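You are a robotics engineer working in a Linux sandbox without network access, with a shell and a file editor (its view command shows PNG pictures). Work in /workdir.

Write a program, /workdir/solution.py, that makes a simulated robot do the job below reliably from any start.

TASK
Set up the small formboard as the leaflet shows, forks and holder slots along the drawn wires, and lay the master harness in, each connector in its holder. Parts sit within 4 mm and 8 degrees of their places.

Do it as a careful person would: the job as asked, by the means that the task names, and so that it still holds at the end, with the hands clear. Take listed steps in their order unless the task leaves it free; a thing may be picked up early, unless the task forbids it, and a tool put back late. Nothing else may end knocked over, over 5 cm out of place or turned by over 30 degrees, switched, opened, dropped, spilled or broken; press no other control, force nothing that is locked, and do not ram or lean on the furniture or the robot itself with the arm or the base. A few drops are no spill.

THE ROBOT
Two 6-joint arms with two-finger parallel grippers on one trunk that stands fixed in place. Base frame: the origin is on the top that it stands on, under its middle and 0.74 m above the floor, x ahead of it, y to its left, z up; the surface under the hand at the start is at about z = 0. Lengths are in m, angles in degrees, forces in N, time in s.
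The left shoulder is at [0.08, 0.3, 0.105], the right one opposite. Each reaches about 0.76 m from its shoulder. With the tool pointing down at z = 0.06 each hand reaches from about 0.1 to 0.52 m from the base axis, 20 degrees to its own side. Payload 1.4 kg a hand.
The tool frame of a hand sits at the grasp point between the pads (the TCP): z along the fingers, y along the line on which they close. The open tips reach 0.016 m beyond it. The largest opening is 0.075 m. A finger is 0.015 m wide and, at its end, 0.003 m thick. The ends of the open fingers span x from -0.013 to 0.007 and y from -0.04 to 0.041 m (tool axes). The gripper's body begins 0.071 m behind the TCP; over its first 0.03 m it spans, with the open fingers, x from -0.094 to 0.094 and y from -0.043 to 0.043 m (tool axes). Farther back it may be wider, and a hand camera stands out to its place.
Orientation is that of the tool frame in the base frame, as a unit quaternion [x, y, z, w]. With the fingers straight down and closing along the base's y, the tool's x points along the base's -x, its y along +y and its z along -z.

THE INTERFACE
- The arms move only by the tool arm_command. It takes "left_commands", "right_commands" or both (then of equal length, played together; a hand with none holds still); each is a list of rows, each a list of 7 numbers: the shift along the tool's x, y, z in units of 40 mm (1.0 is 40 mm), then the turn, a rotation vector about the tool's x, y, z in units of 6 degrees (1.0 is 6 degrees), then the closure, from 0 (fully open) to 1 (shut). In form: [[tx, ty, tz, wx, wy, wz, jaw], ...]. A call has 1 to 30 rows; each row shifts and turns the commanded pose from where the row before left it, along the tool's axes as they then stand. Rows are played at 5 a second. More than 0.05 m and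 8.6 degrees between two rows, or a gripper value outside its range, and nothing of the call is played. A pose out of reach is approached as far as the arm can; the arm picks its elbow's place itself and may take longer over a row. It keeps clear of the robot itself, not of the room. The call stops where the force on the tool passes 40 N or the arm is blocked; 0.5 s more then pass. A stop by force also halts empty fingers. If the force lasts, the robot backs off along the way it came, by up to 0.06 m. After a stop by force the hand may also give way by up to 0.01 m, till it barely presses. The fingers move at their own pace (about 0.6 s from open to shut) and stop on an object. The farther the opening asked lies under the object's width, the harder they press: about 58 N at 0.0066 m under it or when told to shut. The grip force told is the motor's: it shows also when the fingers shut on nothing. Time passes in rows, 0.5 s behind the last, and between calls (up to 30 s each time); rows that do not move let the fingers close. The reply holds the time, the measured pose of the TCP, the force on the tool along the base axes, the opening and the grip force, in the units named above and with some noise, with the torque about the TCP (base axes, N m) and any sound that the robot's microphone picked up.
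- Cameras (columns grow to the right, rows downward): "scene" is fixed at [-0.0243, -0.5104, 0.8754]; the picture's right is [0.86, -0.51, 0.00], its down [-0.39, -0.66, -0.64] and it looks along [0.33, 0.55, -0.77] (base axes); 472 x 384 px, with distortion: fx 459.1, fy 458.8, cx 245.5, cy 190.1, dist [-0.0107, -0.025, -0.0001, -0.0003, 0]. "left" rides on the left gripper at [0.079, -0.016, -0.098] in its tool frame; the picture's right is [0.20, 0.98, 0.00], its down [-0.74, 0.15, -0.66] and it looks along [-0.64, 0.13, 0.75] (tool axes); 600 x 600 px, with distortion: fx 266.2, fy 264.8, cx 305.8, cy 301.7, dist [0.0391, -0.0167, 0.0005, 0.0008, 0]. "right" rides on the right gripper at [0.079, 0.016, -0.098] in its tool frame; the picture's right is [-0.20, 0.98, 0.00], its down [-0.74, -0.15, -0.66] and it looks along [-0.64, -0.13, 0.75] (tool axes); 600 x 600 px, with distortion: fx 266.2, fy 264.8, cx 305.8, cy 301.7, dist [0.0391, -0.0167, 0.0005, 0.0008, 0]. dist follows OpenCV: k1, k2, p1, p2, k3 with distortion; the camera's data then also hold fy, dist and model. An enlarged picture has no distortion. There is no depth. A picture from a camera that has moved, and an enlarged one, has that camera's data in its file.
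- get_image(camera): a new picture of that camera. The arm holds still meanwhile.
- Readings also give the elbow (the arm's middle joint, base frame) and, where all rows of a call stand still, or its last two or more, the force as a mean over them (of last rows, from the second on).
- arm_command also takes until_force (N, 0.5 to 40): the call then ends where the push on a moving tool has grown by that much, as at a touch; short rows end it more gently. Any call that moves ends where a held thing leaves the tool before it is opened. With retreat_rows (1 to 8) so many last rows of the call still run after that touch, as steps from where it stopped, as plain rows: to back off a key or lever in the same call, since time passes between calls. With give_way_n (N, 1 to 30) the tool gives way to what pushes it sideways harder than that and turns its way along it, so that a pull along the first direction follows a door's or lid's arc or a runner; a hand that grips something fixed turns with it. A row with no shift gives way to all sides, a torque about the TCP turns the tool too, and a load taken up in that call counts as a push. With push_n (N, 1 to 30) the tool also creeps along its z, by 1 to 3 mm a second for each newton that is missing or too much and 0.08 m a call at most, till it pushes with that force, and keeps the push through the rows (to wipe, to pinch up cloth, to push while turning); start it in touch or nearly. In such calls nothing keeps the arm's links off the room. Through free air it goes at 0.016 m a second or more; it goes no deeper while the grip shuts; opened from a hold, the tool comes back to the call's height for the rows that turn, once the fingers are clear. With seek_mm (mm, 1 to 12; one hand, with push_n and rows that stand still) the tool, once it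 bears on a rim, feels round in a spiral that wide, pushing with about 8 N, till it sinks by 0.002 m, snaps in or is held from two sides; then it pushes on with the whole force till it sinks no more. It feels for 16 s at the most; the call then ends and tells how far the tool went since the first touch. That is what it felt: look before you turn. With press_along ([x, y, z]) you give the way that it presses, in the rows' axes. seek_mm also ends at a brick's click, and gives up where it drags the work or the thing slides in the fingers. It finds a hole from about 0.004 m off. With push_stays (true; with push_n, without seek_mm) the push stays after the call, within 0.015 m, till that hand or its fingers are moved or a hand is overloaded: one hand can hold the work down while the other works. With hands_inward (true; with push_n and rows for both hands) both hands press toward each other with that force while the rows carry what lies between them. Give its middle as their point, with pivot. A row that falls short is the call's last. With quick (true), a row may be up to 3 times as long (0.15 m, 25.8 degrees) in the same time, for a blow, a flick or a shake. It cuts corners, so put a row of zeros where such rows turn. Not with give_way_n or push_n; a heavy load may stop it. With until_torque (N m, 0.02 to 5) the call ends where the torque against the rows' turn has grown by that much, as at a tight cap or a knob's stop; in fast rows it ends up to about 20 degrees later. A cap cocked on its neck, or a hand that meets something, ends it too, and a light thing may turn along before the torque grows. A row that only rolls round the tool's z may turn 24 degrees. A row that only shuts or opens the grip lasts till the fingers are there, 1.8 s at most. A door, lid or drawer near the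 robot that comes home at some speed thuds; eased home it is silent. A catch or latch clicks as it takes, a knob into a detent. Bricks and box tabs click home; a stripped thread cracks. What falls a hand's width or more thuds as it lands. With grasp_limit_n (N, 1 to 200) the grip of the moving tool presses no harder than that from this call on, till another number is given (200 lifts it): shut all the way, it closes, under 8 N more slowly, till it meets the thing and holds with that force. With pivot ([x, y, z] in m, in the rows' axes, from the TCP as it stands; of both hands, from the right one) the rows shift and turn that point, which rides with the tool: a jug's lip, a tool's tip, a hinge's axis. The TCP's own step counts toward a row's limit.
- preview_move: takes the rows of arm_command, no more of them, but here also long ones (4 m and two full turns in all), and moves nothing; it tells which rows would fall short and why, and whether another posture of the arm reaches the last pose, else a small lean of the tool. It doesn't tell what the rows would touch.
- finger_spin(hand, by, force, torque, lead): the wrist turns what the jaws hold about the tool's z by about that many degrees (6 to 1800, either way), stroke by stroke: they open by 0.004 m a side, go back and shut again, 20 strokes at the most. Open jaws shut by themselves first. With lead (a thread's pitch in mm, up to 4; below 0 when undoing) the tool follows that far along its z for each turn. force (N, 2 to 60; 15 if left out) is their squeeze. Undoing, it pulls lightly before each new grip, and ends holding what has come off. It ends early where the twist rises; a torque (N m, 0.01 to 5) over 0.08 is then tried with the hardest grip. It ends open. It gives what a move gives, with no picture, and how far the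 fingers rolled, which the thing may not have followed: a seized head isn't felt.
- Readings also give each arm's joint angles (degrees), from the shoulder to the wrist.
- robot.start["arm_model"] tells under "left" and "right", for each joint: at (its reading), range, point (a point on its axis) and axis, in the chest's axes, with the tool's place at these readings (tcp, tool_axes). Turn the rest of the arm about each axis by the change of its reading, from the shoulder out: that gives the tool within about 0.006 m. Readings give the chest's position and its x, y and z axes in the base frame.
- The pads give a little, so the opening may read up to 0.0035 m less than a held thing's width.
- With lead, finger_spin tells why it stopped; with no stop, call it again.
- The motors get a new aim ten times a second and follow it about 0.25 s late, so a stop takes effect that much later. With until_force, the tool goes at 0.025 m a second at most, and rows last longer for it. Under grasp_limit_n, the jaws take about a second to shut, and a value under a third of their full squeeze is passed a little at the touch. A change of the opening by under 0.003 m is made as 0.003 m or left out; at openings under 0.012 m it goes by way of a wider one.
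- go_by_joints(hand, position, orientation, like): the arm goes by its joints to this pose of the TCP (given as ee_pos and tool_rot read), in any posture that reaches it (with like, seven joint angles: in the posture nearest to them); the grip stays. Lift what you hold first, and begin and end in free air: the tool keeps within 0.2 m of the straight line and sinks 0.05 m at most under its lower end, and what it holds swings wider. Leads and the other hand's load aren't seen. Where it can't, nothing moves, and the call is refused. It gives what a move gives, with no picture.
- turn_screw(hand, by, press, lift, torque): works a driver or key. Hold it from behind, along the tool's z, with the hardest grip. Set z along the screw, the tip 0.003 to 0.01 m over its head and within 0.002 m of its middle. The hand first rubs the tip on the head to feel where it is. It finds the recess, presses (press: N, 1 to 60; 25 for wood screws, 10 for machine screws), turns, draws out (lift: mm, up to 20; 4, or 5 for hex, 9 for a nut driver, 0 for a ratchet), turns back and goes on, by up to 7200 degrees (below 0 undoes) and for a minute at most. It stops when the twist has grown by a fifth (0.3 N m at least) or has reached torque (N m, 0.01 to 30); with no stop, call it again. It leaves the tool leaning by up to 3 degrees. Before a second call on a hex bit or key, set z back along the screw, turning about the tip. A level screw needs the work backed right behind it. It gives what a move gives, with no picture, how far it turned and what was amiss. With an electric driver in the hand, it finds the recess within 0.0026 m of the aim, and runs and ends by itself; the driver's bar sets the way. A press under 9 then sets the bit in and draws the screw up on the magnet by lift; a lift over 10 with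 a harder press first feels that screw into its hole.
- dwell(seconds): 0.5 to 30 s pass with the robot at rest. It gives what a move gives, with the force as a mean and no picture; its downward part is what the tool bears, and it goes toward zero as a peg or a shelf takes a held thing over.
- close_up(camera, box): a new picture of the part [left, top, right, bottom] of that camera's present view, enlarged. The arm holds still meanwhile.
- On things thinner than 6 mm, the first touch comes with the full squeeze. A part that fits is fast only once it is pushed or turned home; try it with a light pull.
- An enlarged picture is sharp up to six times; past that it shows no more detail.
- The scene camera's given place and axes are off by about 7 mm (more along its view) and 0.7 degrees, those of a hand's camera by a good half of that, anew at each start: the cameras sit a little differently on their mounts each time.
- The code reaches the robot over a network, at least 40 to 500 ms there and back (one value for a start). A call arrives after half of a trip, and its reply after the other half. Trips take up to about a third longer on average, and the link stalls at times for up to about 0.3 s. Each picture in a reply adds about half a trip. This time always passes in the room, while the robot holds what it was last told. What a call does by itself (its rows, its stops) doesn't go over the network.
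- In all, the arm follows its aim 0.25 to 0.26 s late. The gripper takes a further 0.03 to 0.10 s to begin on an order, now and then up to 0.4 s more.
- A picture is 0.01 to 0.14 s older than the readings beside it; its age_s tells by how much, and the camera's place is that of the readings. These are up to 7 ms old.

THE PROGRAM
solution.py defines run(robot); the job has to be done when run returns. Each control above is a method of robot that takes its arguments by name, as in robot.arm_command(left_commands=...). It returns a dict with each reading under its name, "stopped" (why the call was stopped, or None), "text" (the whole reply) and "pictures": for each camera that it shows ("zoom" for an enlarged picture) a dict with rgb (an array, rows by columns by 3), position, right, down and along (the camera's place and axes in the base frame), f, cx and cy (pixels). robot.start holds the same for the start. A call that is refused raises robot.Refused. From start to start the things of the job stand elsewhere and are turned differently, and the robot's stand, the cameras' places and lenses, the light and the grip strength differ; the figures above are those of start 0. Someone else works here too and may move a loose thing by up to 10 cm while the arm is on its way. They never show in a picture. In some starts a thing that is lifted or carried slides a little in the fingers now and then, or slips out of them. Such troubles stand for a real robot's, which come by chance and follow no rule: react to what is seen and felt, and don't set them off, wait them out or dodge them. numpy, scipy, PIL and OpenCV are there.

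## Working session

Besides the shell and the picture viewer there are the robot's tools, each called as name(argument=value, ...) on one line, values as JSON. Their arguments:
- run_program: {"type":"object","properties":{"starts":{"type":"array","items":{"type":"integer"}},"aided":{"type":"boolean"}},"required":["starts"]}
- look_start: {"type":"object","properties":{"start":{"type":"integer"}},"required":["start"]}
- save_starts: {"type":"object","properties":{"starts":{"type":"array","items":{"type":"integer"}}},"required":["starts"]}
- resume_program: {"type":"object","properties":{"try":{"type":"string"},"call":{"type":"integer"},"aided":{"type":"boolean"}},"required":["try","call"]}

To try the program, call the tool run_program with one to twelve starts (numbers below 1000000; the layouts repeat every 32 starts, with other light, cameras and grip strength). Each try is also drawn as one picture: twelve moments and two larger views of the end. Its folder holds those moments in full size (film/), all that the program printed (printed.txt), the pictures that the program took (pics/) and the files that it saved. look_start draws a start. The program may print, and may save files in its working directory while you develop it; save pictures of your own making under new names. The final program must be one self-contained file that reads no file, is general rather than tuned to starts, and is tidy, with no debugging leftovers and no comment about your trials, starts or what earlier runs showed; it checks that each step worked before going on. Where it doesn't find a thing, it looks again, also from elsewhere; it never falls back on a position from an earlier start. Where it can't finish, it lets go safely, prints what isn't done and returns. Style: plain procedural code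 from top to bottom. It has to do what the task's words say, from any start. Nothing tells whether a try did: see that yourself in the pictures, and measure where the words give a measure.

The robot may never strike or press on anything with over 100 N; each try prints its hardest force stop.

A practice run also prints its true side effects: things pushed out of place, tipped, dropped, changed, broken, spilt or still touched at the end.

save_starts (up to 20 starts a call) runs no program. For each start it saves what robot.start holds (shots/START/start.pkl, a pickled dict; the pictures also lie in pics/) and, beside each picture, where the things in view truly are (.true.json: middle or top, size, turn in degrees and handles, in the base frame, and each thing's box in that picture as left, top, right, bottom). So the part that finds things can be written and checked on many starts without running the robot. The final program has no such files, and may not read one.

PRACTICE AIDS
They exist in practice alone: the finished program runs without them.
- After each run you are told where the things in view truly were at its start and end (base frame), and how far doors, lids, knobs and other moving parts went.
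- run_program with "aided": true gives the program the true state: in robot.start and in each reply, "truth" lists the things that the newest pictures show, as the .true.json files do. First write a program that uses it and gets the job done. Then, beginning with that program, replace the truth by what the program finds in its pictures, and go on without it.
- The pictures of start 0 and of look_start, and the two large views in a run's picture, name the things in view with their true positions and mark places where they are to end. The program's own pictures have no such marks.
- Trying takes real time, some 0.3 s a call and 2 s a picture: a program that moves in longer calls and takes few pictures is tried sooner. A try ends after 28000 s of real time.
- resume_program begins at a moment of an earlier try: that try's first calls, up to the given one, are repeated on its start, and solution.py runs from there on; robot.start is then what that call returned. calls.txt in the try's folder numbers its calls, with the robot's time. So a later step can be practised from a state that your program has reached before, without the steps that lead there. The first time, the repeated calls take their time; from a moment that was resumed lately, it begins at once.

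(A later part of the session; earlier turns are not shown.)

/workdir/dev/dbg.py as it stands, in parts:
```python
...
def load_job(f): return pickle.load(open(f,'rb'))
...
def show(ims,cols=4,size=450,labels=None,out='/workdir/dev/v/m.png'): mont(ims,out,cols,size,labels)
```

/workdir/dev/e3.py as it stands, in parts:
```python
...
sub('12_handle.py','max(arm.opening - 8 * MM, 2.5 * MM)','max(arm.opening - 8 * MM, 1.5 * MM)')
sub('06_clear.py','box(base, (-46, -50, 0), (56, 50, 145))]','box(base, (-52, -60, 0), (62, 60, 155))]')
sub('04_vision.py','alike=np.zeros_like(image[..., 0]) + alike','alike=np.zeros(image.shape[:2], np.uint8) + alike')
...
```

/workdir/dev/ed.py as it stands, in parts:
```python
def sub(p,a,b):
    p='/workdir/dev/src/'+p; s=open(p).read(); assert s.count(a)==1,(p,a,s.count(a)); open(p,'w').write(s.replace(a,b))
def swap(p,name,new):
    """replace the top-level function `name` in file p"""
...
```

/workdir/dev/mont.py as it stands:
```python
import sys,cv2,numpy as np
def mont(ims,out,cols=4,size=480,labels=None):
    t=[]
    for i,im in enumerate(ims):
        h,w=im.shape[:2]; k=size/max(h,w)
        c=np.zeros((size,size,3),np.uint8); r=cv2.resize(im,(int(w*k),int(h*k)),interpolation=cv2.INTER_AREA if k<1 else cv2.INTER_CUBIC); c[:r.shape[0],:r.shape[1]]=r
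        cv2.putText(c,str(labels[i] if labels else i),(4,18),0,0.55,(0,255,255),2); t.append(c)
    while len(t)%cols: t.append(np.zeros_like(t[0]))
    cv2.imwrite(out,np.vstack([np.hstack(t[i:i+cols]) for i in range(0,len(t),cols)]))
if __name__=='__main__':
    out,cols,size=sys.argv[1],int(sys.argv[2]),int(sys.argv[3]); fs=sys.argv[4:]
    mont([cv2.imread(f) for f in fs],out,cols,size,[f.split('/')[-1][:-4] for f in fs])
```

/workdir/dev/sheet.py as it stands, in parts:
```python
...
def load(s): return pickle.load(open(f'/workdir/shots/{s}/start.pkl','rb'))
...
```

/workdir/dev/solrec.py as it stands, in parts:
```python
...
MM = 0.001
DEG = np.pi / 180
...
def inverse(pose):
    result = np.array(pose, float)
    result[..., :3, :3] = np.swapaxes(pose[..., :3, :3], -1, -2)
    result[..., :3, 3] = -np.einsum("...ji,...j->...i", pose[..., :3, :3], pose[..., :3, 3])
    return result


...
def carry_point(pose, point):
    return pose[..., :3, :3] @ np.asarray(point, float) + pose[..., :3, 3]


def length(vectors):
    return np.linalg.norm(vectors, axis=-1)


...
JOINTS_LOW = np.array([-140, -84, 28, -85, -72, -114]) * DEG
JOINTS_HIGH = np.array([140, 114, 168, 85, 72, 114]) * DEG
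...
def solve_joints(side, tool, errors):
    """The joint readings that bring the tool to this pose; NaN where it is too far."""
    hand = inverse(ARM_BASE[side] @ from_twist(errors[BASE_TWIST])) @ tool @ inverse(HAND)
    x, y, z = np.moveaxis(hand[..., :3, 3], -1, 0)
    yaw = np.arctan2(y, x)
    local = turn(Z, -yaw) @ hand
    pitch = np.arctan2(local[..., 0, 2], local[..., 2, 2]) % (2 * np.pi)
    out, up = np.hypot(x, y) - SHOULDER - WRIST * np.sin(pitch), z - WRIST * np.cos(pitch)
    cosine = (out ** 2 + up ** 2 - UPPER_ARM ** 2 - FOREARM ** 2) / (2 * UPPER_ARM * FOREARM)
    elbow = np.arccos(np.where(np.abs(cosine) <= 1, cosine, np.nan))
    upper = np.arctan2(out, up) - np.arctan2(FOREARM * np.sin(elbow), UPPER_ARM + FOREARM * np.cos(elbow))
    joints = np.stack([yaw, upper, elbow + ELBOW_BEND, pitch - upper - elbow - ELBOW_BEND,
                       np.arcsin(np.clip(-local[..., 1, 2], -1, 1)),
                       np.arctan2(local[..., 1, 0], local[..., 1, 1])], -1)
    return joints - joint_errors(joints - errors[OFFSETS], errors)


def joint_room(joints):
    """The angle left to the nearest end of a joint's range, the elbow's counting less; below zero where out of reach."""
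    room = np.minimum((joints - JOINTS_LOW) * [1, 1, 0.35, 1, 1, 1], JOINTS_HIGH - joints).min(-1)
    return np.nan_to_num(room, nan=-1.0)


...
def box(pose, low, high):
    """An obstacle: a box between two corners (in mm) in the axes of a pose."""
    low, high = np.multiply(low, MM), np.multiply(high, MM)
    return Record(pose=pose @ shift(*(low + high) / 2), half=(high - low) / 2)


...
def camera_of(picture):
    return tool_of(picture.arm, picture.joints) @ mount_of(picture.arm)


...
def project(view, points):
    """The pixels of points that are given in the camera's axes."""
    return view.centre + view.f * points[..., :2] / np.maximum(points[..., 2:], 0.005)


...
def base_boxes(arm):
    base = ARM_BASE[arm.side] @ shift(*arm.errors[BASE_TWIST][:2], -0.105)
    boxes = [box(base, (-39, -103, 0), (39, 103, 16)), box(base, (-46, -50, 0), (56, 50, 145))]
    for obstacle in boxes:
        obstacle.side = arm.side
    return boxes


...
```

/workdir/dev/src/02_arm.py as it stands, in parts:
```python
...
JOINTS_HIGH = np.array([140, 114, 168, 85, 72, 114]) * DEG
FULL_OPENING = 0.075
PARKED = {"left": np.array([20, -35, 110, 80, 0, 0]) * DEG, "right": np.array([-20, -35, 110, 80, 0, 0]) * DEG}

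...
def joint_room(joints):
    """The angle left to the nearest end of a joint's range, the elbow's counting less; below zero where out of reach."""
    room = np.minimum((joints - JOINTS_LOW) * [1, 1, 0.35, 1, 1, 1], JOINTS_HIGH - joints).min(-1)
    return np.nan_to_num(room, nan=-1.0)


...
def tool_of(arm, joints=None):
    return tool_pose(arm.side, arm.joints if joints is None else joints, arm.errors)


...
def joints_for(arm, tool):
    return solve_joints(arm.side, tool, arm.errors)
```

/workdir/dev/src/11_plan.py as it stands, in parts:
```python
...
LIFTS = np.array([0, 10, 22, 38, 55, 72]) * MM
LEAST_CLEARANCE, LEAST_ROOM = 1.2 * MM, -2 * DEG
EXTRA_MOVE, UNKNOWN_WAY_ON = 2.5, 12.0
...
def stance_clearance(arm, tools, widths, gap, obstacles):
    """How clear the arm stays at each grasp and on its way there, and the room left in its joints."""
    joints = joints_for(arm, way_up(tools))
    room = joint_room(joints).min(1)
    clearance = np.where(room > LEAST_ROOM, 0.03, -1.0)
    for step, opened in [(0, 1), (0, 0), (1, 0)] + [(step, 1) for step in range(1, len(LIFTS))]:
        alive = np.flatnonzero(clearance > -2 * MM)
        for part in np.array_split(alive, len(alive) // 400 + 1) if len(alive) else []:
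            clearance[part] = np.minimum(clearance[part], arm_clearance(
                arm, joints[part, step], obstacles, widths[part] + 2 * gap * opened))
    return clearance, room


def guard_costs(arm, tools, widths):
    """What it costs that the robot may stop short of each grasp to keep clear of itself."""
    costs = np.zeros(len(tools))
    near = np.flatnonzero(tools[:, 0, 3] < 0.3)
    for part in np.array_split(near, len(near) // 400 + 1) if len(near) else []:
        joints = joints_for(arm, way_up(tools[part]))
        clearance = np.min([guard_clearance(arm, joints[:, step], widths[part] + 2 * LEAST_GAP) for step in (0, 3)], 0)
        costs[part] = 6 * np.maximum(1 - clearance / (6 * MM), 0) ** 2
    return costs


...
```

```bash
cd /workdir/dev && cat why.py plansim.py park2.py build.py; cat dbg.py; ls
```

```text
import sys; args=sys.argv[1:]
exec(open('/workdir/dev/dbg.py').read())
run=args[0]; job=load_job(f'/workdir/runs/{run}/job.pkl'); job.robot=Record(n=0,t=0); job.pictures=[]
for arm in job.arms.values(): arm.joints=PARKED[arm.side]
print('block',job.block[:3,3].round(3),(heading(job.block)/DEG).round(),'board',job.board[:3,3].round(3),'leaflet',job.leaflet[:3,3].round(3),(heading(job.leaflet)/DEG).round())
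for i in range(40):
    places=next_places(job)
    if not places: break
    m=next_move(job,places)
    if m is None: break
    print(describe(job,m)); m.thing.pose=stop_poses(job,[m.stop])[0]; m.thing.moves+=1
pickle.dump(job,open(f'/tmp/stuck_{run}.pkl','wb'))
for th in loose_things(job):
    op=pick_options(job,th); print(th.kind,th.pose[:3,3].round(3),(heading(th.pose)/DEG).round(),'tilt',np.degrees(np.arccos(th.pose[2,2].clip(-1,1))).round(),th.moves,[(a.side,len(h.costs),h.costs.min(initial=np.inf).round(1)) for a,h in op])
    if not np.isfinite(least_cost(op)):
        for arm in job.arms.values():
            G=KINDS[th.kind].grasps; T=th.pose@G.poses; ok=(T[:,2,2]<-0.3)&(abs(T[:,2,1])<0.85); room=joint_room(joints_for(arm,way_up(T))).min(1); room0=joint_room(joints_for(arm,T))
            print('   ',arm.side,'likely',ok.sum(),'reach',(ok&(room0>LEAST_ROOM)).sum(),'way',(ok&(room>LEAST_ROOM)).sum(),'best room',(room[ok].max()/DEG).round(1),(room0[ok].max()/DEG).round(1))
            ok&=room>LEAST_ROOM
            if ok.any():
                for nm,obs in (('self',[]),('table',[TABLE]),('room',ROOM),('robot',ROBOT_BOXES),('base',base_boxes(arm)),('standing',standing_boxes(job,arm,True)),('plates',plate_boxes(job)),('things',thing_boxes(others_than(job,th))),('all',obstacles_for(job,arm,th))):
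                    c,_=stance_clearance(arm,T[ok],G.widths[ok],LEAST_GAP,obs); print('       ',nm,(c>LEAST_CLEARANCE).sum(),(c.max()*1000).round(1))
import sys; args=sys.argv[1:]
exec(open('/workdir/dev/dbg.py').read())
verbose='-v' in args
for run in [p for a in args if a!='-v' for p in sorted(glob.glob('/workdir/runs/'+a))]:
    if not os.path.exists(run+'/job.pkl'): continue
    job=load_job(run+'/job.pkl'); job.robot=Record(n=0,t=0); job.pictures=[]; t=time.time(); log=[]
    for arm in job.arms.values(): arm.joints=PARKED[arm.side]
    for i in range(40):
        places=next_places(job)
        if not places: break
        m=next_move(job,places)
        if m is None: log.append('STUCK '+str([p[0] for p in places])); break
        if verbose or m.cost>4 or m.width<THIN: log.append(describe(job,m))
        m.thing.pose=stop_poses(job,[m.stop])[0]; m.thing.moves+=1
    print(os.path.basename(run),'moves',i,'left',len(empty_places(job,PLACES+[HARNESS_PLACE])),f'{time.time()-t:.0f}s',*['\n    '+l for l in log],flush=True)
exec(open('/workdir/dev/dbg.py').read())
cases=[('016_start7',(0.154,-0.28)),('013_start16',(0.109,-0.241)),('013_start17',(0.668,-0.061)),('013_start17',(0.145,-0.243))]
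for run,p in cases:
    job=load_job(f'/tmp/stuck_{run}.pkl'); th=min(job.things,key=lambda t:length(t.pose[:2,3]-p)); G=KINDS[th.kind].grasps
    print(run,th.kind,[(a.side,(a.errors[BASE_TWIST][:2]*1000).round(),(a.errors[OFFSETS]/DEG).round(1)) for a in job.arms.values()])
    for arm in job.arms.values():
        T=th.pose@G.poses; q=joints_for(arm,T); ok=(T[:,2,2]<-0.1)&(joint_room(q)>LEAST_ROOM); idx=np.flatnonzero(ok)
        c=arm_clearance(arm,q[idx],obstacles_for(job,arm,th),G.widths[idx]+2*LEAST_GAP); g=guard_clearance(arm,q[idx],G.widths[idx]+2*LEAST_GAP)
        s=np.minimum(c,g+0.002); print('  ',arm.side,len(idx),(c>LEAST_CLEARANCE).sum(),(s>LEAST_CLEARANCE).sum())
        for i in np.argsort(-np.minimum(s,0.006)+G.costs[idx]*0.0005)[:4]:
            j=idx[i]; W=way_up(T[j]); qq=joints_for(arm,W)
            print('      w',G.widths[j],'c',(c[i]*1000).round(1),'g',(g[i]*1000).round(1),'z',(T[j,2,3]*1000).round(),(q[j]/DEG).round(),'cost',G.costs[j].round(1),'room',(joint_room(qq)/DEG).round(),'cl',(1000*arm_clearance(arm,qq,obstacles_for(job,arm,th),G.widths[j]+0.007)).round())
"""build.py [tail]  -> solution.py (with dev tail if given); always writes dev/sol.py. Lines ending in '# DEV' are dropped for final."""
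import glob,sys
src=''.join(open(f).read() for f in sorted(glob.glob('/workdir/dev/src/*.py')))
open('/workdir/dev/sol.py','w').write(src)
if len(sys.argv)>1:
    if sys.argv[1]!='final':
        src+='\n\n'+open('/workdir/dev/rec.py').read()+'\n\n'+open('/workdir/dev/tails/'+sys.argv[1]+'.py').read()
    else:
        src=''.join(l for l in src.splitlines(True) if not l.rstrip().endswith('# DEV'))
    open('/workdir/solution.py','w').write(src)
import sys; sys.path.insert(0,'/workdir/dev')
src=open('/workdir/dev/sol.py').read()+open('/workdir/dev/rec.py').read()
exec(compile(src,'/workdir/dev/solrec.py','exec'))
open('/workdir/dev/solrec.py','w').write(src)
from mont import mont
np.set_printoptions(suppress=True,linewidth=200)
def load_job(f): return pickle.load(open(f,'rb'))
def draw_fit(picture,fit,im=None,k=1):
    im=picture.rgb[...,::-1].copy() if im is None else im
    if fit is None: return im
    ss=[s for s in fit.sights if np.allclose(s.view.camera,camera_of(picture),atol=2e-3) and s.view.f==picture.f] or fit.sights[:len(fit.sights)==1]
    for p,m in (zip(ss[0].edges.pixels,ss[0].edges.matched) if ss else []):
        cv2.circle(im,(int(p[0]*8),int(p[1]*8)),8*k,(0,255,0) if m>0.4 else (255,0,255),-1,cv2.LINE_AA,3)
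    return im
def draw_shape(picture,shape,pose,im=None,col=(0,255,255),k=1):
    im=picture.rgb[...,::-1].copy() if im is None else im
    local=inverse(camera_of(picture))@pose
    idx,_,_=visible_edges(shape,local); P=carry(local,shape.points[idx]); P=P[P[:,2]>0.02]
    for p in np.clip(project(picture,P),-999,1999): cv2.circle(im,(int(p[0]*8),int(p[1]*8)),6*k,col,-1,cv2.LINE_AA,3)
    return im
def show(ims,cols=4,size=450,labels=None,out='/workdir/dev/v/m.png'): mont(ims,out,cols,size,labels)
backup_011.py
baseview.py
bench.py
board0.py
body.py
body2.py
bodyS.pkl
bodyfit.py
bodyfit2.py
bodyfit3.py
build.py
cal.pkl
dbg.py
dims.py
dims2.py
e1.py
e2.py
e3.py
ed.py
fric.py
hv.py
kin.py
kview.py
mem.py
mont.py
mv.py
o1.txt
o2.txt
park.py
park2.py
parttest.py
plansim.py
plantest.py
probe_view.py
rec.py
s4.py
sheet.py
sol.py
solrec.py
src
stats.py
t1.py
t17.py
t2.py
t3.py
t4.py
t5.py
t6.py
t7.py
tails
v
vis0.py
why.py
```

```bash
cd /workdir/dev && python3 build.py && python3 park2.py; cat baseview.py; grep -n "way_up\|LIFTS" src/*.py | grep -v "^src/1[12]"
```

```text
016_start7 fork [('left', array([-2., -1.]), array([-0.2, -0.2, -0.1, -1.1,  0.2,  0.6])), ('right', array([2., 1.]), array([-0. ,  0.4, -0.4,  1.9,  1.5, -1.6]))]
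   left 723 0 0
      w 0.005 c -0.8 g 30.0 z 48.0 [-77.  33.  98. -10.   7.   3.] cost 5.7 room [25. 24. 24. 23. 24. 24.] cl [-1.  1.  2.  4. 11. 16.]
      w 0.005 c -1.5 g 30.0 z 45.0 [-77.  33.  99. -11.   7.   3.] cost 5.7 room [25. 24. 24. 23. 24. 24.] cl [-1.  1.  1.  4. 11. 17.]
      w 0.005 c -1.8 g 30.0 z 51.0 [-77.  33.  97. -10.   7.   3.] cost 5.1 room [24. 24. 23. 23. 23. 23.] cl [-2. -2.  1.  2.  9. 13.]
      w 0.005 c -1.8 g 30.0 z 54.0 [-77.  33.  97.  -9.   7.   3.] cost 5.7 room [24. 24. 23. 23. 23. 23.] cl [-2. -2.  1.  2.  8. 13.]
   right 2594 30 30
      w 0.014 c 5.5 g 30.0 z 50.0 [  7.  16. 125.  78.  -4.   4.] cost 3.5 room [  7.   5.   2.  -2.  -6. -10.] cl [ 5.  6.  6.  6.  3. -1.]
      w 0.014 c 3.4 g 30.0 z 47.0 [  7.  16. 126.  77.  -4.   4.] cost 3.2 room [  8.   6.   3.  -1.  -5. -10.] cl [ 3.  6.  6.  7.  3. -0.]
      w 0.014 c 3.4 g 30.0 z 47.0 [  7.  16. 126.  77.  -4.   4.] cost 3.5 room [ 8.  6.  3. -1. -5. -9.] cl [ 3.  4.  4.  6.  3. -0.]
      w 0.005 c 3.9 g 15.6 z 47.0 [ 60.   2. 140.  70.  19. -26.] cost 4.6 room [15. 12.  9.  4. -0. -5.] cl [4. 4. 5. 6. 7. 4.]
013_start16 fork [('left', array([-5., -5.]), array([-0.6, -0.2, -0.8, -0.4, -2.9,  6.6])), ('right', array([5., 5.]), array([ 0.1, -0.1,  0.7,  3.6,  1.8,  0.5]))]
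   left 1174 0 0
      w 0.014 c -3.2 g -5.1 z 33.0 [-71.  33.  98.   1.  47.  26.] cost 3.3 room [25. 24. 24. 23. 23. 23.] cl [-3. -1. -1. -1.  9. 19.]
      w 0.014 c -3.4 g -5.2 z 39.0 [-71.  33.  97.   2.  47.  26.] cost 3.1 room [24. 24. 23. 23. 22. 22.] cl [-3. -3. -3. -3.  6. 16.]
      w 0.014 c -3.4 g -5.8 z 36.0 [-71.  33.  97.   2.  47.  26.] cost 3.0 room [24. 24. 23. 23. 23. 22.] cl [-3. -3. -3. -3.  6. 16.]
      w 0.014 c -4.4 g -5.9 z 34.0 [-73.  35.  87.  19.  40.  31.] cost 3.1 room [21. 20. 20. 19. 19. 18.] cl [-4. -1. -1. -1.  8. 17.]
   right 2876 0 0
      w 0.005 c -5.1 g 10.0 z 47.0 [ -9.   2. 141.  70. -18.  20.] cost 6.1 room [15. 12.  9.  4. -0. -5.] cl [-5. -5. -5. -5. -3. -1.]
      w 0.005 c -5.1 g 10.0 z 50.0 [ -9.   2. 141.  71. -18.  20.] cost 6.2 room [14. 11.  8.  3. -1. -5.] cl [-5. -5. -5. -5. -3. -1.]
      w 0.005 c -5.8 g 7.6 z 47.0 [ -8.   2. 142.  70. -19.  21.] cost 5.3 room [15. 12.  9.  4. -0. -5.] cl [-6. -6. -6. -6. -4. -2.]
      w 0.005 c -5.8 g 7.6 z 50.0 [ -9.   1. 141.  71. -19.  21.] cost 5.4 room [14. 11.  8.  3. -1. -5.] cl [-6. -6. -6. -6. -4. -2.]
013_start17 fork [('left', array([9., 3.]), array([ 0.5,  0.1, -1.4,  0.6,  0.8, -0.8])), ('right', array([-9., -3.]), array([ 0.4, -0.5, -1. , -5.3, -0.8,  1.1]))]
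   left 404 0 0
      w 0.005 c -14.1 g 30.0 z 54.0 [-35.  61.  45.  12.  -8.  -4.] cost 5.7 room [6. 5. 4. 3. 4. 5.] cl [-14. -14. -10.  -6.  -0.   9.]
      w 0.005 c -14.5 g 30.0 z 51.0 [-35.  61.  45.  12.  -8.  -4.] cost 5.1 room [6. 5. 5. 3. 5. 6.] cl [-15. -14. -11.  -7.  -0.   8.]
      w 0.005 c -15.3 g 30.0 z 54.0 [-35.  63.  43.  13.  -8.  -4.] cost 5.0 room [5. 4. 3. 1. 3. 5.] cl [-15. -12. -11.  -7.   1.   9.]
      w 0.005 c -15.9 g 30.0 z 48.0 [-35.  62.  46.  11.  -8.  -4.] cost 4.9 room [6. 6. 5. 3. 5. 6.] cl [-16. -14. -12.  -8.  -1.   7.]
   right 450 9 9
      w 0.014 c 8.2 g 30.0 z 45.0 [ 12.  72.  24.  42. -43. -33.] cost 2.5 room [ -1. -57. -57. -57. -57. -57.] cl [ 8. 30. 30. 30. 30. 30.]
      w 0.014 c 11.2 g 30.0 z 48.0 [ 12.  73.  22.  44. -43. -33.] cost 2.6 room [ -2. -57. -57. -57. -57. -57.] cl [11. 30. 30. 30. 30. 30.]
      w 0.014 c 5.2 g 30.0 z 42.0 [ 12.  72.  26.  41. -43. -33.] cost 2.4 room [ -1.  -3. -57. -57. -57. -57.] cl [ 5. 15. 30. 30. 30. 30.]
      w 0.014 c 5.2 g 30.0 z 42.0 [ 11.  70.  29.  40. -43. -34.] cost 3.0 room [  0.  -1. -57. -57. -57. -57.] cl [ 5. 15. 30. 30. 30. 30.]
013_start17 white [('left', array([9., 3.]), array([ 0.5,  0.1, -1.4,  0.6,  0.8, -0.8])), ('right', array([-9., -3.]), array([ 0.4, -0.5, -1. , -5.3, -0.8,  1.1]))]
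   left 242 10 0
      w 0.033 c 5.9 g -3.0 z 42.0 [-84.  26. 109. -17.  -5.  -3.] cost 2.3 room [28. 28. 28. 27. 27. 27.] cl [ 6. 12. 12. 14. 18. 24.]
      w 0.033 c 5.9 g -3.6 z 42.0 [-84.  26. 110. -18.  -5.  -3.] cost 2.7 room [29. 28. 28. 27. 28. 28.] cl [ 6. 15. 15. 15. 19. 26.]
      w 0.033 c 5.9 g -4.9 z 42.0 [-84.  27. 108. -17.  -5.  -3.] cost 1.8 room [28. 28. 27. 27. 27. 27.] cl [ 6.  9.  9. 12. 17. 22.]
      w 0.033 c 2.9 g -4.9 z 39.0 [-84.  27. 109. -18.  -5.  -3.] cost 2.1 room [28. 28. 28. 27. 27. 28.] cl [ 3. 12. 12. 14. 18. 24.]
   right 816 101 45
      w 0.037 c 6.2 g 14.4 z 33.0 [ 21.  10. 129.  77.  -4.   7.] cost 2.4 room [  8.   6.   3.  -1.  -5. -10.] cl [6. 7. 8. 9. 9. 6.]
      w 0.037 c 6.3 g 14.7 z 36.0 [ 21.  10. 129.  78.  -4.   6.] cost 2.9 room [  7.   5.   2.  -2.  -6. -10.] cl [6. 7. 8. 9. 9. 5.]
      w 0.037 c 5.0 g 14.3 z 30.0 [ 21.  10. 130.  76.  -4.   7.] cost 2.2 room [ 9.  6.  3. -1. -5. -9.] cl [ 5.  7.  7.  9. 10.  6.]
      w 0.037 c 5.0 g 17.2 z 30.0 [ 20.  11. 129.  76.  -4.   6.] cost 2.5 room [ 9.  6.  3. -1. -5. -9.] cl [ 5.  8.  9. 10. 10.  6.]
exec(open('/workdir/dev/dbg.py').read())
ims=[];labels=[]
def draw_box(p,b,im,col):
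    c=box_corners(b); loc=carry(inverse(camera_of(p)),c); px=project(p,loc)
    for i in range(8):
        for k in (1,2,4):
            if i&k==0 and min(loc[i,2],loc[i|k,2])>0.02: cv2.line(im,tuple(px[i].astype(int).tolist()),tuple(px[i|k].astype(int).tolist()),col,1,cv2.LINE_AA)
cands=[]
for run in ('013_start16','013_start17','016_start7','016_start12','016_start10'):
    job=load_job(f'/workdir/runs/{run}/job.pkl')
    for p in job.pictures:
        for side,arm in job.arms.items():
            if arm is p.arm: continue
            pt=(ARM_BASE[side]@shift(*arm.errors[BASE_TWIST][:2],-0.02))[:3,3]; loc=carry_point(inverse(camera_of(p)),pt); px=project(p,loc)
            if loc[2]>0.05 and 60<px[0]<540 and 60<px[1]<380: cands.append((length(loc),run,p,arm,px))
for d,run,p,arm,px in sorted(cands,key=lambda c:c[0])[:6]:
    im=np.clip(p.rgb[...,::-1].astype(float)**0.7*5.5,0,255).astype(np.uint8).copy()
    for b in base_boxes(arm): draw_box(p,b,im,(0,255,255))
    w=int(266*0.16/d); x,y=np.clip(px.astype(int),w,600-w); ims.append(im[y-w:y+w,x-w:x+w]); labels.append(f'{run} {arm.side} {d:.2f}')
show(ims,3,480,labels)
```

```bash
cd /workdir/dev && python3 - <<'E'
import pickle,glob
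f=sorted(glob.glob('/workdir/shots/*/start.pkl'))
print(len(f))
s=pickle.load(open(f[0],'rb'))
for j in s['arm_model']['right']['joints'] if 'joints' in s['arm_model']['right'] else [s['arm_model']['right']]: print(j)
E
grep -n "nan\|isfinite" src/*.py | cut -c1-170
```

```text
32
{'at': [0.21, 25.02, 0.0, 71.37, 83.64, 89.84, 0.42], 'range': [[-148.0, 173.0], [-88.0, 118.0], [0.0, 0.0], [2.0, 175.0], [-88.0, 88.0], [2.0, 178.0], [-118.0, 118.0]], 'point': [[0.06, -0.3, -0.0409], [0.08, -0.2999, 0.0], [0.08, -0.2999, 0.0], [0.1917, -0.2995, 0.2393], [0.4418, -0.2986, 0.2716], [0.4813, -0.2985, 0.1976], [0.4418, -0.2985, 0.1623]], 'axis': [[0.0, 0.0, 1.0], [-0.0037, 1.0, 0.0], [0.0, 0.0, 0.0], [-0.0037, 1.0, 0.0], [-0.0037, 1.0, 0.0], [-1.0, -0.0037, 0.0005], [-0.0005, 0.0028, -1.0]], 'slides': [False, False, False, False, False, False, False], 'tcp': [0.3977, -0.298, 0.0313], 'tool_axes': [[-1.0, 0.0037, 0.0005], [0.0037, 1.0, 0.0028], [-0.0005, 0.0028, -1.0]]}
src/02_arm.py:55:    elbow = np.arccos(np.where(np.abs(cosine) <= 1, cosine, np.nan))
src/02_arm.py:66:    return np.nan_to_num(room, nan=-1.0)
src/04_vision.py:157:    image[hidden] = np.nan
src/04_vision.py:172:    keep = (in_camera[:, 2] > 0.03) & np.isfinite(sample(view.image, pixels[None], np.nan)[0, :, 3])
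src/04_vision.py:180:    profile = sum(sample(view.image, across + side * tangent[:, None], np.nan) for side in (-1.5, 0, 1.5)) / 3
src/04_vision.py:181:    slope = np.nan_to_num(length(profile[:, 3:-1, :3] - profile[:, 1:-3, :3]))
src/04_vision.py:182:    contrast = slope[:, 1:-1] / np.nan_to_num(profile[:, 3:-3, :3].max(2) + 60, nan=60)
src/04_vision.py:183:    fall = np.nan_to_num(np.fmax(profile[:, :-6, 3], profile[:, 1:-5, 3]) - np.fmin(profile[:, 6:, 3], profile[:, 5:-1, 3]))
src/08_calibrate.py:75:    colours = sample(np.where(gripper_mask(picture, 8 * MM)[..., None], np.nan, picture.rgb).astype(np.float32),
src/08_calibrate.py:76:                     pixels[None], np.nan)[0]
src/08_calibrate.py:77:    return colours[np.isfinite(colours).all(1)]
src/11_plan.py:52:    free = np.isfinite(costs)
src/11_plan.py:68:    return some_of(Record(poses=holds.poses, widths=holds.widths, costs=costs), np.isfinite(costs))
src/11_plan.py:148:        for _ in range(min(6, np.isfinite(costs).sum())):
src/11_plan.py:153:    return [stop for stop in stops if np.isfinite(stop.cost)]
src/11_plan.py:209:    if not np.isfinite(least_cost(options)):
src/12_handle.py:94:    best = np.argmax(np.minimum(clearance, gaps / 2) + np.minimum(np.nan_to_num(guarded) - 4 * MM, 0))
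```

View /workdir/dev/v/m.png

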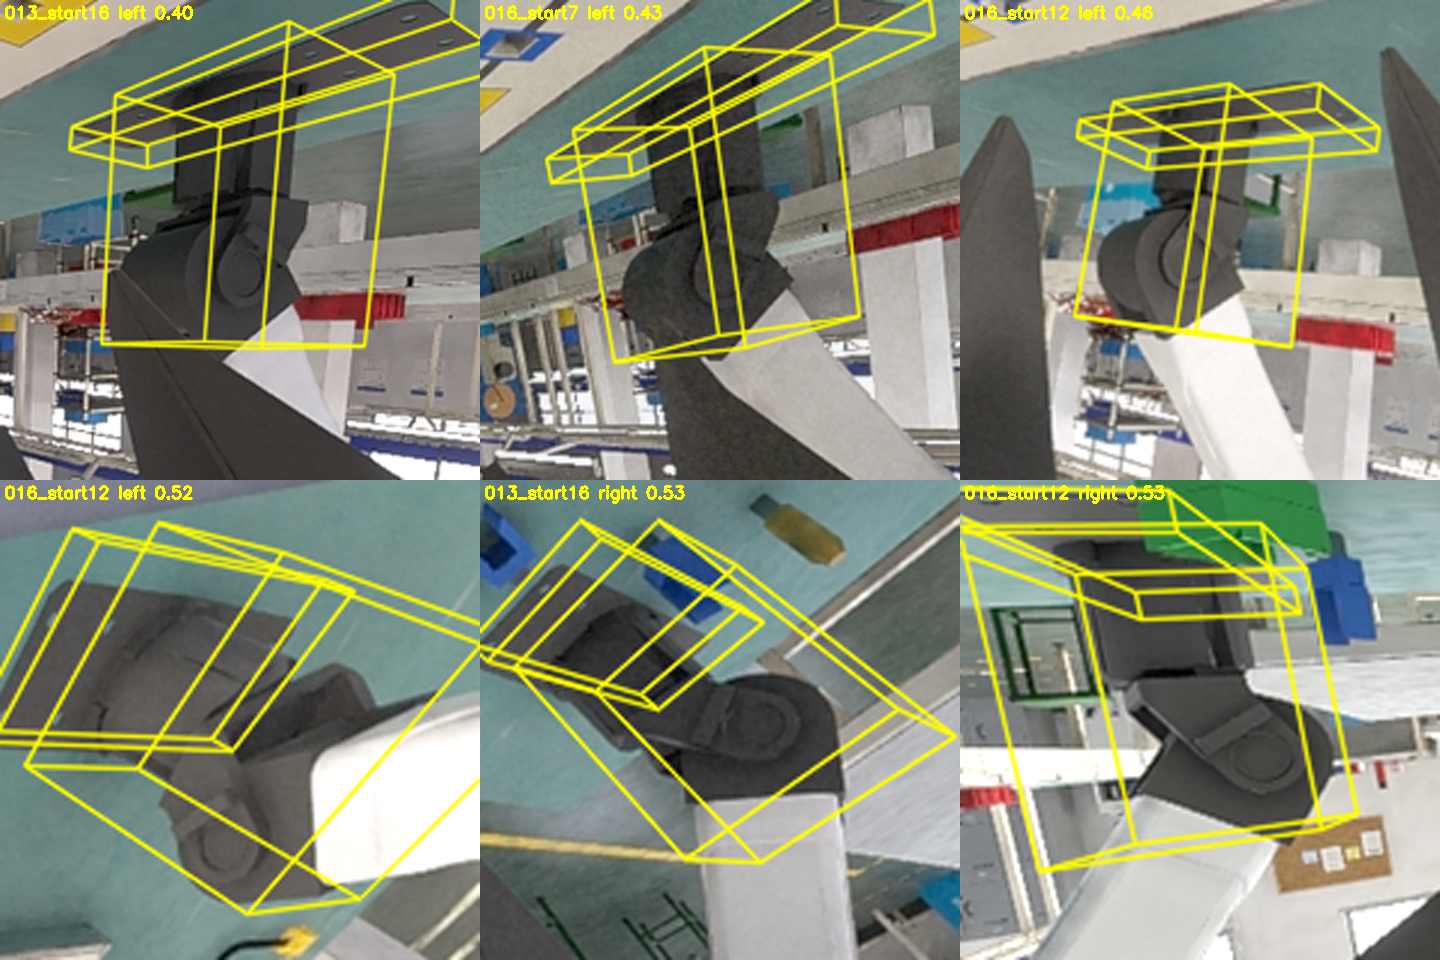

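```bash
cd /workdir/dev && cp -r src /tmp/src_before_ways && python3 - <<'E'
from ed import *
sub('02_arm','''    """The joint readings that bring the tool to this pose; NaN where it is too far."""''','''    """The joint readings that bring the tool to this pose; where it is too far, they stretch the arm toward it."""''')
sub('02_arm','''np.arccos(np.where(np.abs(cosine) <= 1, cosine, np.nan))''','''np.arccos(np.clip(cosine, -1, 1))''')
sub('02_arm','''    room = np.minimum((joints - JOINTS_LOW) * [1, 1, 0.35, 1, 1, 1], JOINTS_HIGH - joints).min(-1)
    return np.nan_to_num(room, nan=-1.0)
''','''    return np.minimum((joints - JOINTS_LOW) * [1, 1, 0.35, 1, 1, 1], JOINTS_HIGH - joints).min(-1)


def within_reach(joints):
    """The nearest postures that the arm can take."""
    bend = np.maximum(JOINTS_LOW[2] - 4 * DEG - joints[..., 2:3], 0)
    return np.clip(joints + bend * [0, -0.5, 1, -0.5, 0, 0], JOINTS_LOW - [1, 1, 4, 1, 1, 1] * np.array(DEG), JOINTS_HIGH + DEG)
''')
sub('12_handle','np.minimum(np.nan_to_num(guarded) - 4 * MM, 0)','np.minimum(guarded - 4 * MM, 0)')
sub('06_clear','''    boxes = [box(base, (-39, -103, 0), (39, 103, 16)), box(base, (-46, -50, 0), (56, 50, 145))]''',
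'''    boxes = [box(base, (-39, -103, 0), (39, 103, 16)), box(base, (-36, -36, 0), (36, 36, 72)),
             box(base, (-46, -50, 72), (56, 50, 145))]''')
E
cat ed.py; grep -n "base_boxes" src/*.py
```

```text
def sub(p,a,b):
    p='/workdir/dev/src/'+p; s=open(p).read(); assert s.count(a)==1,(p,a,s.count(a)); open(p,'w').write(s.replace(a,b))
def swap(p,name,new):
    """replace the top-level function `name` in file p"""
    import re
    p='/workdir/dev/src/'+p; s=open(p).read()
    m=re.search(r'^def '+name+r'\(.*?(?=^\S|\Z)',s.replace('\ndef '+name+'(','\ndef '+name+'(',1),re.S|re.M)
    i=s.index('def '+name+'('); j=i+1
    m=re.search(r'\n\n+(?=\S)|\Z',s[i:]); 
    while m.end()<len(s)-i and s[i+m.end()] in ' ': m=re.search(r'\n\n+(?=\S)|\Z',s[i:],m.end())
    tail=s[i+m.start():]
    open(p,'w').write(s[:i]+new.strip('\n')+(tail if tail.strip() else '\n'))
src/06_clear.py:51:def base_boxes(arm):
src/06_clear.py:85:    return (ROBOT_BOXES + base_boxes(arm) + base_boxes(other) + leaflet_boxes(job)
src/09_survey.py:18:        boxes = boxes + base_boxes(arm) + arm_boxes(arm, picture.postures[side])[:3 if arm is picture.arm else 5]
src/09_survey.py:60:    in_view &= ~sight_blocked(eyes, spots, ROBOT_BOXES + base_boxes(arm) + leaflet_boxes(job) * (job.leaflet is not None))
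src/11_plan.py:121:    bases = [obstacle for arm in job.arms.values() for obstacle in base_boxes(arm)]Traceback (most recent call last):
  File "<stdin>", line 2, in <module>
  File "/workdir/dev/ed.py", line 2, in sub
    p='/workdir/dev/src/'+p; s=open(p).read(); assert s.count(a)==1,(p,a,s.count(a)); open(p,'w').write(s.replace(a,b))
                               ~~~~^^^
FileNotFoundError: [Errno 2] No such file or directory: '/workdir/dev/src/02_arm'
```

```bash
cd /workdir/dev && python3 - <<'E'
from ed import *
sub('02_arm.py','''    """The joint readings that bring the tool to this pose; NaN where it is too far."""''','''    """The joint readings that bring the tool to this pose; where it is too far, they stretch the arm toward it."""''')
sub('02_arm.py','''np.arccos(np.where(np.abs(cosine) <= 1, cosine, np.nan))''','''np.arccos(np.clip(cosine, -1, 1))''')
sub('02_arm.py','''    room = np.minimum((joints - JOINTS_LOW) * [1, 1, 0.35, 1, 1, 1], JOINTS_HIGH - joints).min(-1)
    return np.nan_to_num(room, nan=-1.0)
''','''    return np.minimum((joints - JOINTS_LOW) * ROOM_WEIGHTS, JOINTS_HIGH - joints).min(-1)


def within_reach(joints):
    """The nearest postures that the arm can take."""
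    low, high = JOINTS_LOW + LEAST_ROOM / ROOM_WEIGHTS, JOINTS_HIGH - LEAST_ROOM
    bend = np.maximum(low[2] - joints[..., 2:3], 0)
    return np.clip(joints + bend * [0, -0.5, 1, -0.5, 0, 0], low, high)
''')
sub('02_arm.py','''FULL_OPENING = 0.075
''','''ROOM_WEIGHTS, LEAST_ROOM = np.array([1, 1, 0.35, 1, 1, 1]), -2 * DEG
FULL_OPENING = 0.075
''')
sub('12_handle.py','np.minimum(np.nan_to_num(guarded) - 4 * MM, 0)','np.minimum(guarded - 4 * MM, 0)')
sub('06_clear.py','''    boxes = [box(base, (-39, -103, 0), (39, 103, 16)), box(base, (-46, -50, 0), (56, 50, 145))]''',
'''    boxes = [box(base, (-39, -103, 0), (39, 103, 16)), box(base, (-36, -36, 0), (36, 36, 72)),
             box(base, (-46, -50, 72), (56, 50, 145))]''')
sub('11_plan.py','LEAST_CLEARANCE, LEAST_ROOM = 1.2 * MM, -2 * DEG','LEAST_CLEARANCE = 1.2 * MM')
swap('11_plan.py','way_up','''
def straight_way_up(tools):
    """The poses through which the tool should leave a grasp: straight up, and then backward too."""
    ways = np.repeat(tools[..., None, :, :], len(LIFTS), -3)
    ways[..., 2, 3] += LIFTS
    ways[..., :2, 3] -= 0.7 * np.maximum(LIFTS - 0.038, 0)[:, None] * ways[..., :2, 2]
    return ways


def way_up(arm, tool):
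    """The way up from a grasp, bent where it would leave the arm's reach."""
    return tool_of(arm, within_reach(joints_for(arm, straight_way_up(tool))))
''')
sub('11_plan.py','''    joints = joints_for(arm, way_up(tools))
    room = joint_room(joints).min(1)
    clearance = np.where(room > LEAST_ROOM, 0.03, -1.0)
''','''    ways = straight_way_up(tools)
    joints = joints_for(arm, ways)
    room, joints = joint_room(joints), within_reach(joints)
    starts_straight = length(tool_of(arm, joints[:, 2])[:, :3, 3] - ways[:, 2, :3, 3]) < 3 * MM
    clearance = np.where((room[:, 0] > LEAST_ROOM) & starts_straight, 0.03, -1.0)
''')
sub('11_plan.py','    return clearance, room\n','    return clearance, room.min(1)\n')
sub('11_plan.py','joints = joints_for(arm, way_up(tools[part]))','joints = joints_for(arm, straight_way_up(tools[part]))')
import re
p='/workdir/dev/src/12_handle.py'; s=open(p).read(); s=s.replace('way_up(','way_up(arm, '); open(p,'w').write(s)
E
grep -n "way_up" src/*.py *.py tails/*.py | grep -v "^sol\|^backup"; python3 build.py; time python3 plansim.py 016_start7 013_start16 013_start17
```

```text
src/11_plan.py:10:def straight_way_up(tools):
src/11_plan.py:18:def way_up(arm, tool):
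src/11_plan.py:20:    return tool_of(arm, within_reach(joints_for(arm, straight_way_up(tool))))
src/11_plan.py:25:    ways = straight_way_up(tools)
src/11_plan.py:43:        joints = joints_for(arm, straight_way_up(tools[part]))
src/12_handle.py:147:    way = way_up(arm, thing.pose @ move.grasp)
src/12_handle.py:159:    thing.pose, thing.in_hand, way = fit.pose, inverse(move.grasp), way_up(arm, fit.pose @ move.grasp)
src/12_handle.py:196:    way = way_up(arm, tool_of(arm))
src/12_handle.py:223:    way = way_up(arm, stop_poses(job, [stop])[0] @ inverse(thing.in_hand))
src/12_handle.py:246:    arrived = travel(job, arm, joints_for(arm, way_up(arm, seat @ inverse(thing.in_hand))[-1]))
src/12_handle.py:260:    rise(job, arm, way_up(arm, seat @ inverse(thing.in_hand)))
src/12_handle.py:266:    thing, way = arm.load, way_up(arm, tool)
e1.py:59:    way = way_up(thing.pose @ move.grasp)
e1.py:71:    thing.pose, thing.in_hand, way = pose, inverse(move.grasp), way_up(pose @ move.grasp)
e1.py:104:    arrived = travel(job, arm, joints_for(arm, way_up(seat @ inverse(thing.in_hand))[-1]))
e1.py:118:    rise(job, arm, way_up(seat @ inverse(thing.in_hand)))
e1.py:124:    thing, way = arm.load, way_up(tool)
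park2.py:11:            j=idx[i]; W=way_up(T[j]); qq=joints_for(arm,W)
why.py:17:            G=KINDS[th.kind].grasps; T=th.pose@G.poses; ok=(T[:,2,2]<-0.3)&(abs(T[:,2,1])<0.85); room=joint_room(joints_for(arm,way_up(T))).min(1); room0=joint_room(joints_for(arm,T))
016_start7 moves 19 left 0 72s 
    fork [ 0.154 -0.28   0.014] t0 r w5 tool -30>-30 -> block [112   0] -90 c14.7 
    yellow [ 0.476 -0.329  0.014] t0 r w33 tool 0>0 -> block [-112   58] -90 c4.4 
    orange [ 0.65  -0.187  0.014] t0 r w37 tool 50>50 -> block [112   0] 0 c4.9 
    harness [0.362 0.565 0.009] t0 l w9 tool 30>30 -> board [0 0] 0 c5.9
013_start16 moves 9 left 9 39s 
    fork [ 0.358 -0.086  0.013] t90 l w14 tool 37>30 -> None [142 630] -14 c33.1 
    fork [0.142 0.63  0.012] t90 l w14 tool 50>-40 -> block [-56  58] 90 c8.7 
    post [ 0.153 -0.3    0.014] t0 r w15 tool -20>-20 -> block [56 58] 180 c19.7 
    STUCK ['fork']
013_start17 moves 17 left 0 57s 
    fork [ 0.051 -0.166  0.014] t0 l w5 tool 30>30 -> board [108  70] 180 c4.1 
    fork [ 0.668 -0.061  0.014] t0 r w14 tool 60>60 -> block [-112   58] -90 c13.9 
    white [ 0.145 -0.243  0.014] t0 r w4 tool 10>10 -> block [-112    0] 90 c12.9
real	2m51.478s
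user	2m50.525s
sys	0m0.199s
```

```bash
cd /workdir/dev && sed -i 's/room=joint_room(joints_for(arm,way_up(T))).min(1)/room=joint_room(joints_for(arm,straight_way_up(T)))[:,:2].min(1)/' why.py && sed -i 's/W=way_up(T\[j\])/W=way_up(arm,T[j])/' park2.py && python3 why.py 013_start16 && sed -i "s/^cases=.*/cases=[('013_start16',(0.109,-0.241))]/" park2.py && python3 park2.py
```

```text
block [ 0.339 -0.184  0.021] -1.0 board [0.323 0.151 0.026] leaflet [0.536 0.237 0.   ] -90.0
fork [ 0.358 -0.321  0.014] t0 r w23 tool 10>10 -> board [112   0] 0 c0.4
fork [ 0.16  -0.145  0.014] t0 r w23 tool 30>30 -> board [30  0] 180 c0.6
fork [0.491 0.137 0.014] t0 l w14 tool 40>40 -> board [-115    0] 0 c1.2
fork [ 0.569 -0.081  0.014] t0 l w23 tool 50>50 -> board [-35   0] 180 c1.0
fork [ 0.076 -0.158  0.007] t90 l w23 tool 50>-40 -> board [-55 -70] 180 c3.4
fork [ 0.358 -0.086  0.013] t90 l w14 tool 37>30 -> None [142 630] -14 c33.1
fork [0.142 0.63  0.012] t90 l w14 tool 50>-40 -> block [-56  58] 90 c8.7
fork [ 0.284 -0.125  0.021] t0 l w23 tool 20>20 -> board [-70  38] -90 c0.5
post [ 0.153 -0.3    0.014] t0 r w15 tool -20>-20 -> block [56 58] 180 c19.7
harness [0.344 0.546 0.009] -66.0 tilt 0.0 0 [('left', 621, np.float64(2.3)), ('right', 0, np.float64(inf))]
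fork [ 0.109 -0.241  0.014] -35.0 tilt 0.0 0 [('left', 0, np.float64(inf)), ('right', 0, np.float64(inf))]
    left likely 4354 reach 965 way 955 best room 24.4 24.6
        self 952 30.0
        table 687 30.0
        room 952 30.0
        robot 790 30.0
        base 952 30.0
        standing 1 1.2
        plates 891 30.0
        things 952 30.0
        all 0 -2.2
    right likely 4354 reach 2529 way 2514 best room 19.9 22.7
        self 23 4.7
        table 0 0.3
        room 23 4.7
        robot 23 4.7
        base 8 4.2
        standing 8 4.2
        plates 0 0.3
        things 0 0.3
        all 0 -2.1
orange [ 0.278 -0.084  0.013] 92.0 tilt 43.0 0 [('left', 135, np.float64(0.4)), ('right', 197, np.float64(1.1))]
green [ 0.645 -0.116  0.014] 18.0 tilt 0.0 0 [('left', 0, np.float64(inf)), ('right', 91, np.float64(0.8))]
red [ 0.086 -0.038  0.014] -48.0 tilt 0.0 0 [('left', 84, np.float64(1.1)), ('right', 252, np.float64(0.6))]
white [ 0.523 -0.025  0.014] -49.0 tilt 0.0 0 [('left', 81, np.float64(0.6)), ('right', 30, np.float64(1.0))]
yellow [0.158 0.022 0.014] -160.0 tilt 0.0 0 [('left', 419, np.float64(0.3)), ('right', 229, np.float64(0.3))]
post [ 0.396 -0.127  0.021] 179.0 tilt 0.0 1 [('left', 531, np.float64(0.6)), ('right', 1642, np.float64(0.3))]
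post [ 0.307 -0.307  0.014] 114.0 tilt 0.0 0 [('left', 0, np.float64(inf)), ('right', 2776, np.float64(0.3))]
013_start16 fork [('left', array([-5., -5.]), array([-0.6, -0.2, -0.8, -0.4, -2.9,  6.6])), ('right', array([5., 5.]), array([ 0.1, -0.1,  0.7,  3.6,  1.8,  0.5]))]
   left 1174 2 0
      w 0.014 c 2.2 g -5.2 z 39.0 [-71.  33.  97.   2.  47.  26.] cost 3.1 room [24. 24. 23. 23. 22. 22.] cl [ 2.  3.  0. -3.  6. 16.]
      w 0.014 c -3.2 g -5.1 z 33.0 [-71.  33.  98.   1.  47.  26.] cost 3.3 room [25. 24. 24. 23. 23. 23.] cl [-3.  1.  4.  0.  9. 19.]
      w 0.014 c -0.2 g -5.8 z 36.0 [-71.  33.  97.   2.  47.  26.] cost 3.0 room [24. 24. 24. 23. 23. 22.] cl [-0.  4.  1. -2.  6. 16.]
      w 0.014 c -4.8 g -6.8 z 51.0 [-72.  33.  94.   4.  46.  25.] cost 2.1 room [23. 23. 22. 21. 21. 21.] cl [ -5.  -7.  -9. -11.  -5.   4.]
   right 2876 0 0
      w 0.005 c -0.2 g 10.0 z 50.0 [ -9.   2. 141.  71. -18.  20.] cost 6.2 room [14. 11.  8.  3. -1. -2.] cl [-0. -1. -5. -5. -3.  5.]
      w 0.005 c -0.7 g 7.6 z 50.0 [ -9.   1. 141.  71. -19.  21.] cost 5.4 room [14. 11.  8.  3. -1. -2.] cl [-1. -2. -6. -6. -4.  5.]
      w 0.005 c -0.6 g 7.6 z 53.0 [ -9.   1. 141.  72. -19.  21.] cost 5.5 room [13. 10.  7.  3. -2. -2.] cl [-1. -4. -6. -6. -4.  5.]
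      w 0.005 c -0.7 g 10.0 z 47.0 [ -9.   2. 141.  70. -18.  20.] cost 6.1 room [15. 12.  9.  4. -0. -2.] cl [-1.  0. -5. -5. -3.  5.]
```

```bash
cd /workdir/dev && cat > e4.py <<'E'
exec(open('/workdir/dev/dbg.py').read())
job=load_job('/workdir/runs/013_start16/job.pkl')
pt=np.array([0.109,-0.241,0.03]); c=[]
for p in job.pictures:
    loc=carry_point(inverse(camera_of(p)),pt); px=project(p,loc)
    if loc[2]>0.05 and 40<px[0]<560 and 40<px[1]<400: c.append((length(loc),p,px))
ims=[];labels=[]
for d,p,px in sorted(c,key=lambda c:c[0])[:6]:
    im=np.clip(p.rgb[...,::-1].astype(float)**0.7*5.5,0,255).astype(np.uint8).copy()
    w=min(299,int(266*0.16/d)); x,y=np.clip(px.astype(int),w,600-w); ims.append(im[y-w:y+w,x-w:x+w]); labels.append(f'{p.arm.side} {d:.2f}')
show(ims,3,480,labels)
E
python3 e4.py
```

```text
(no output)
```

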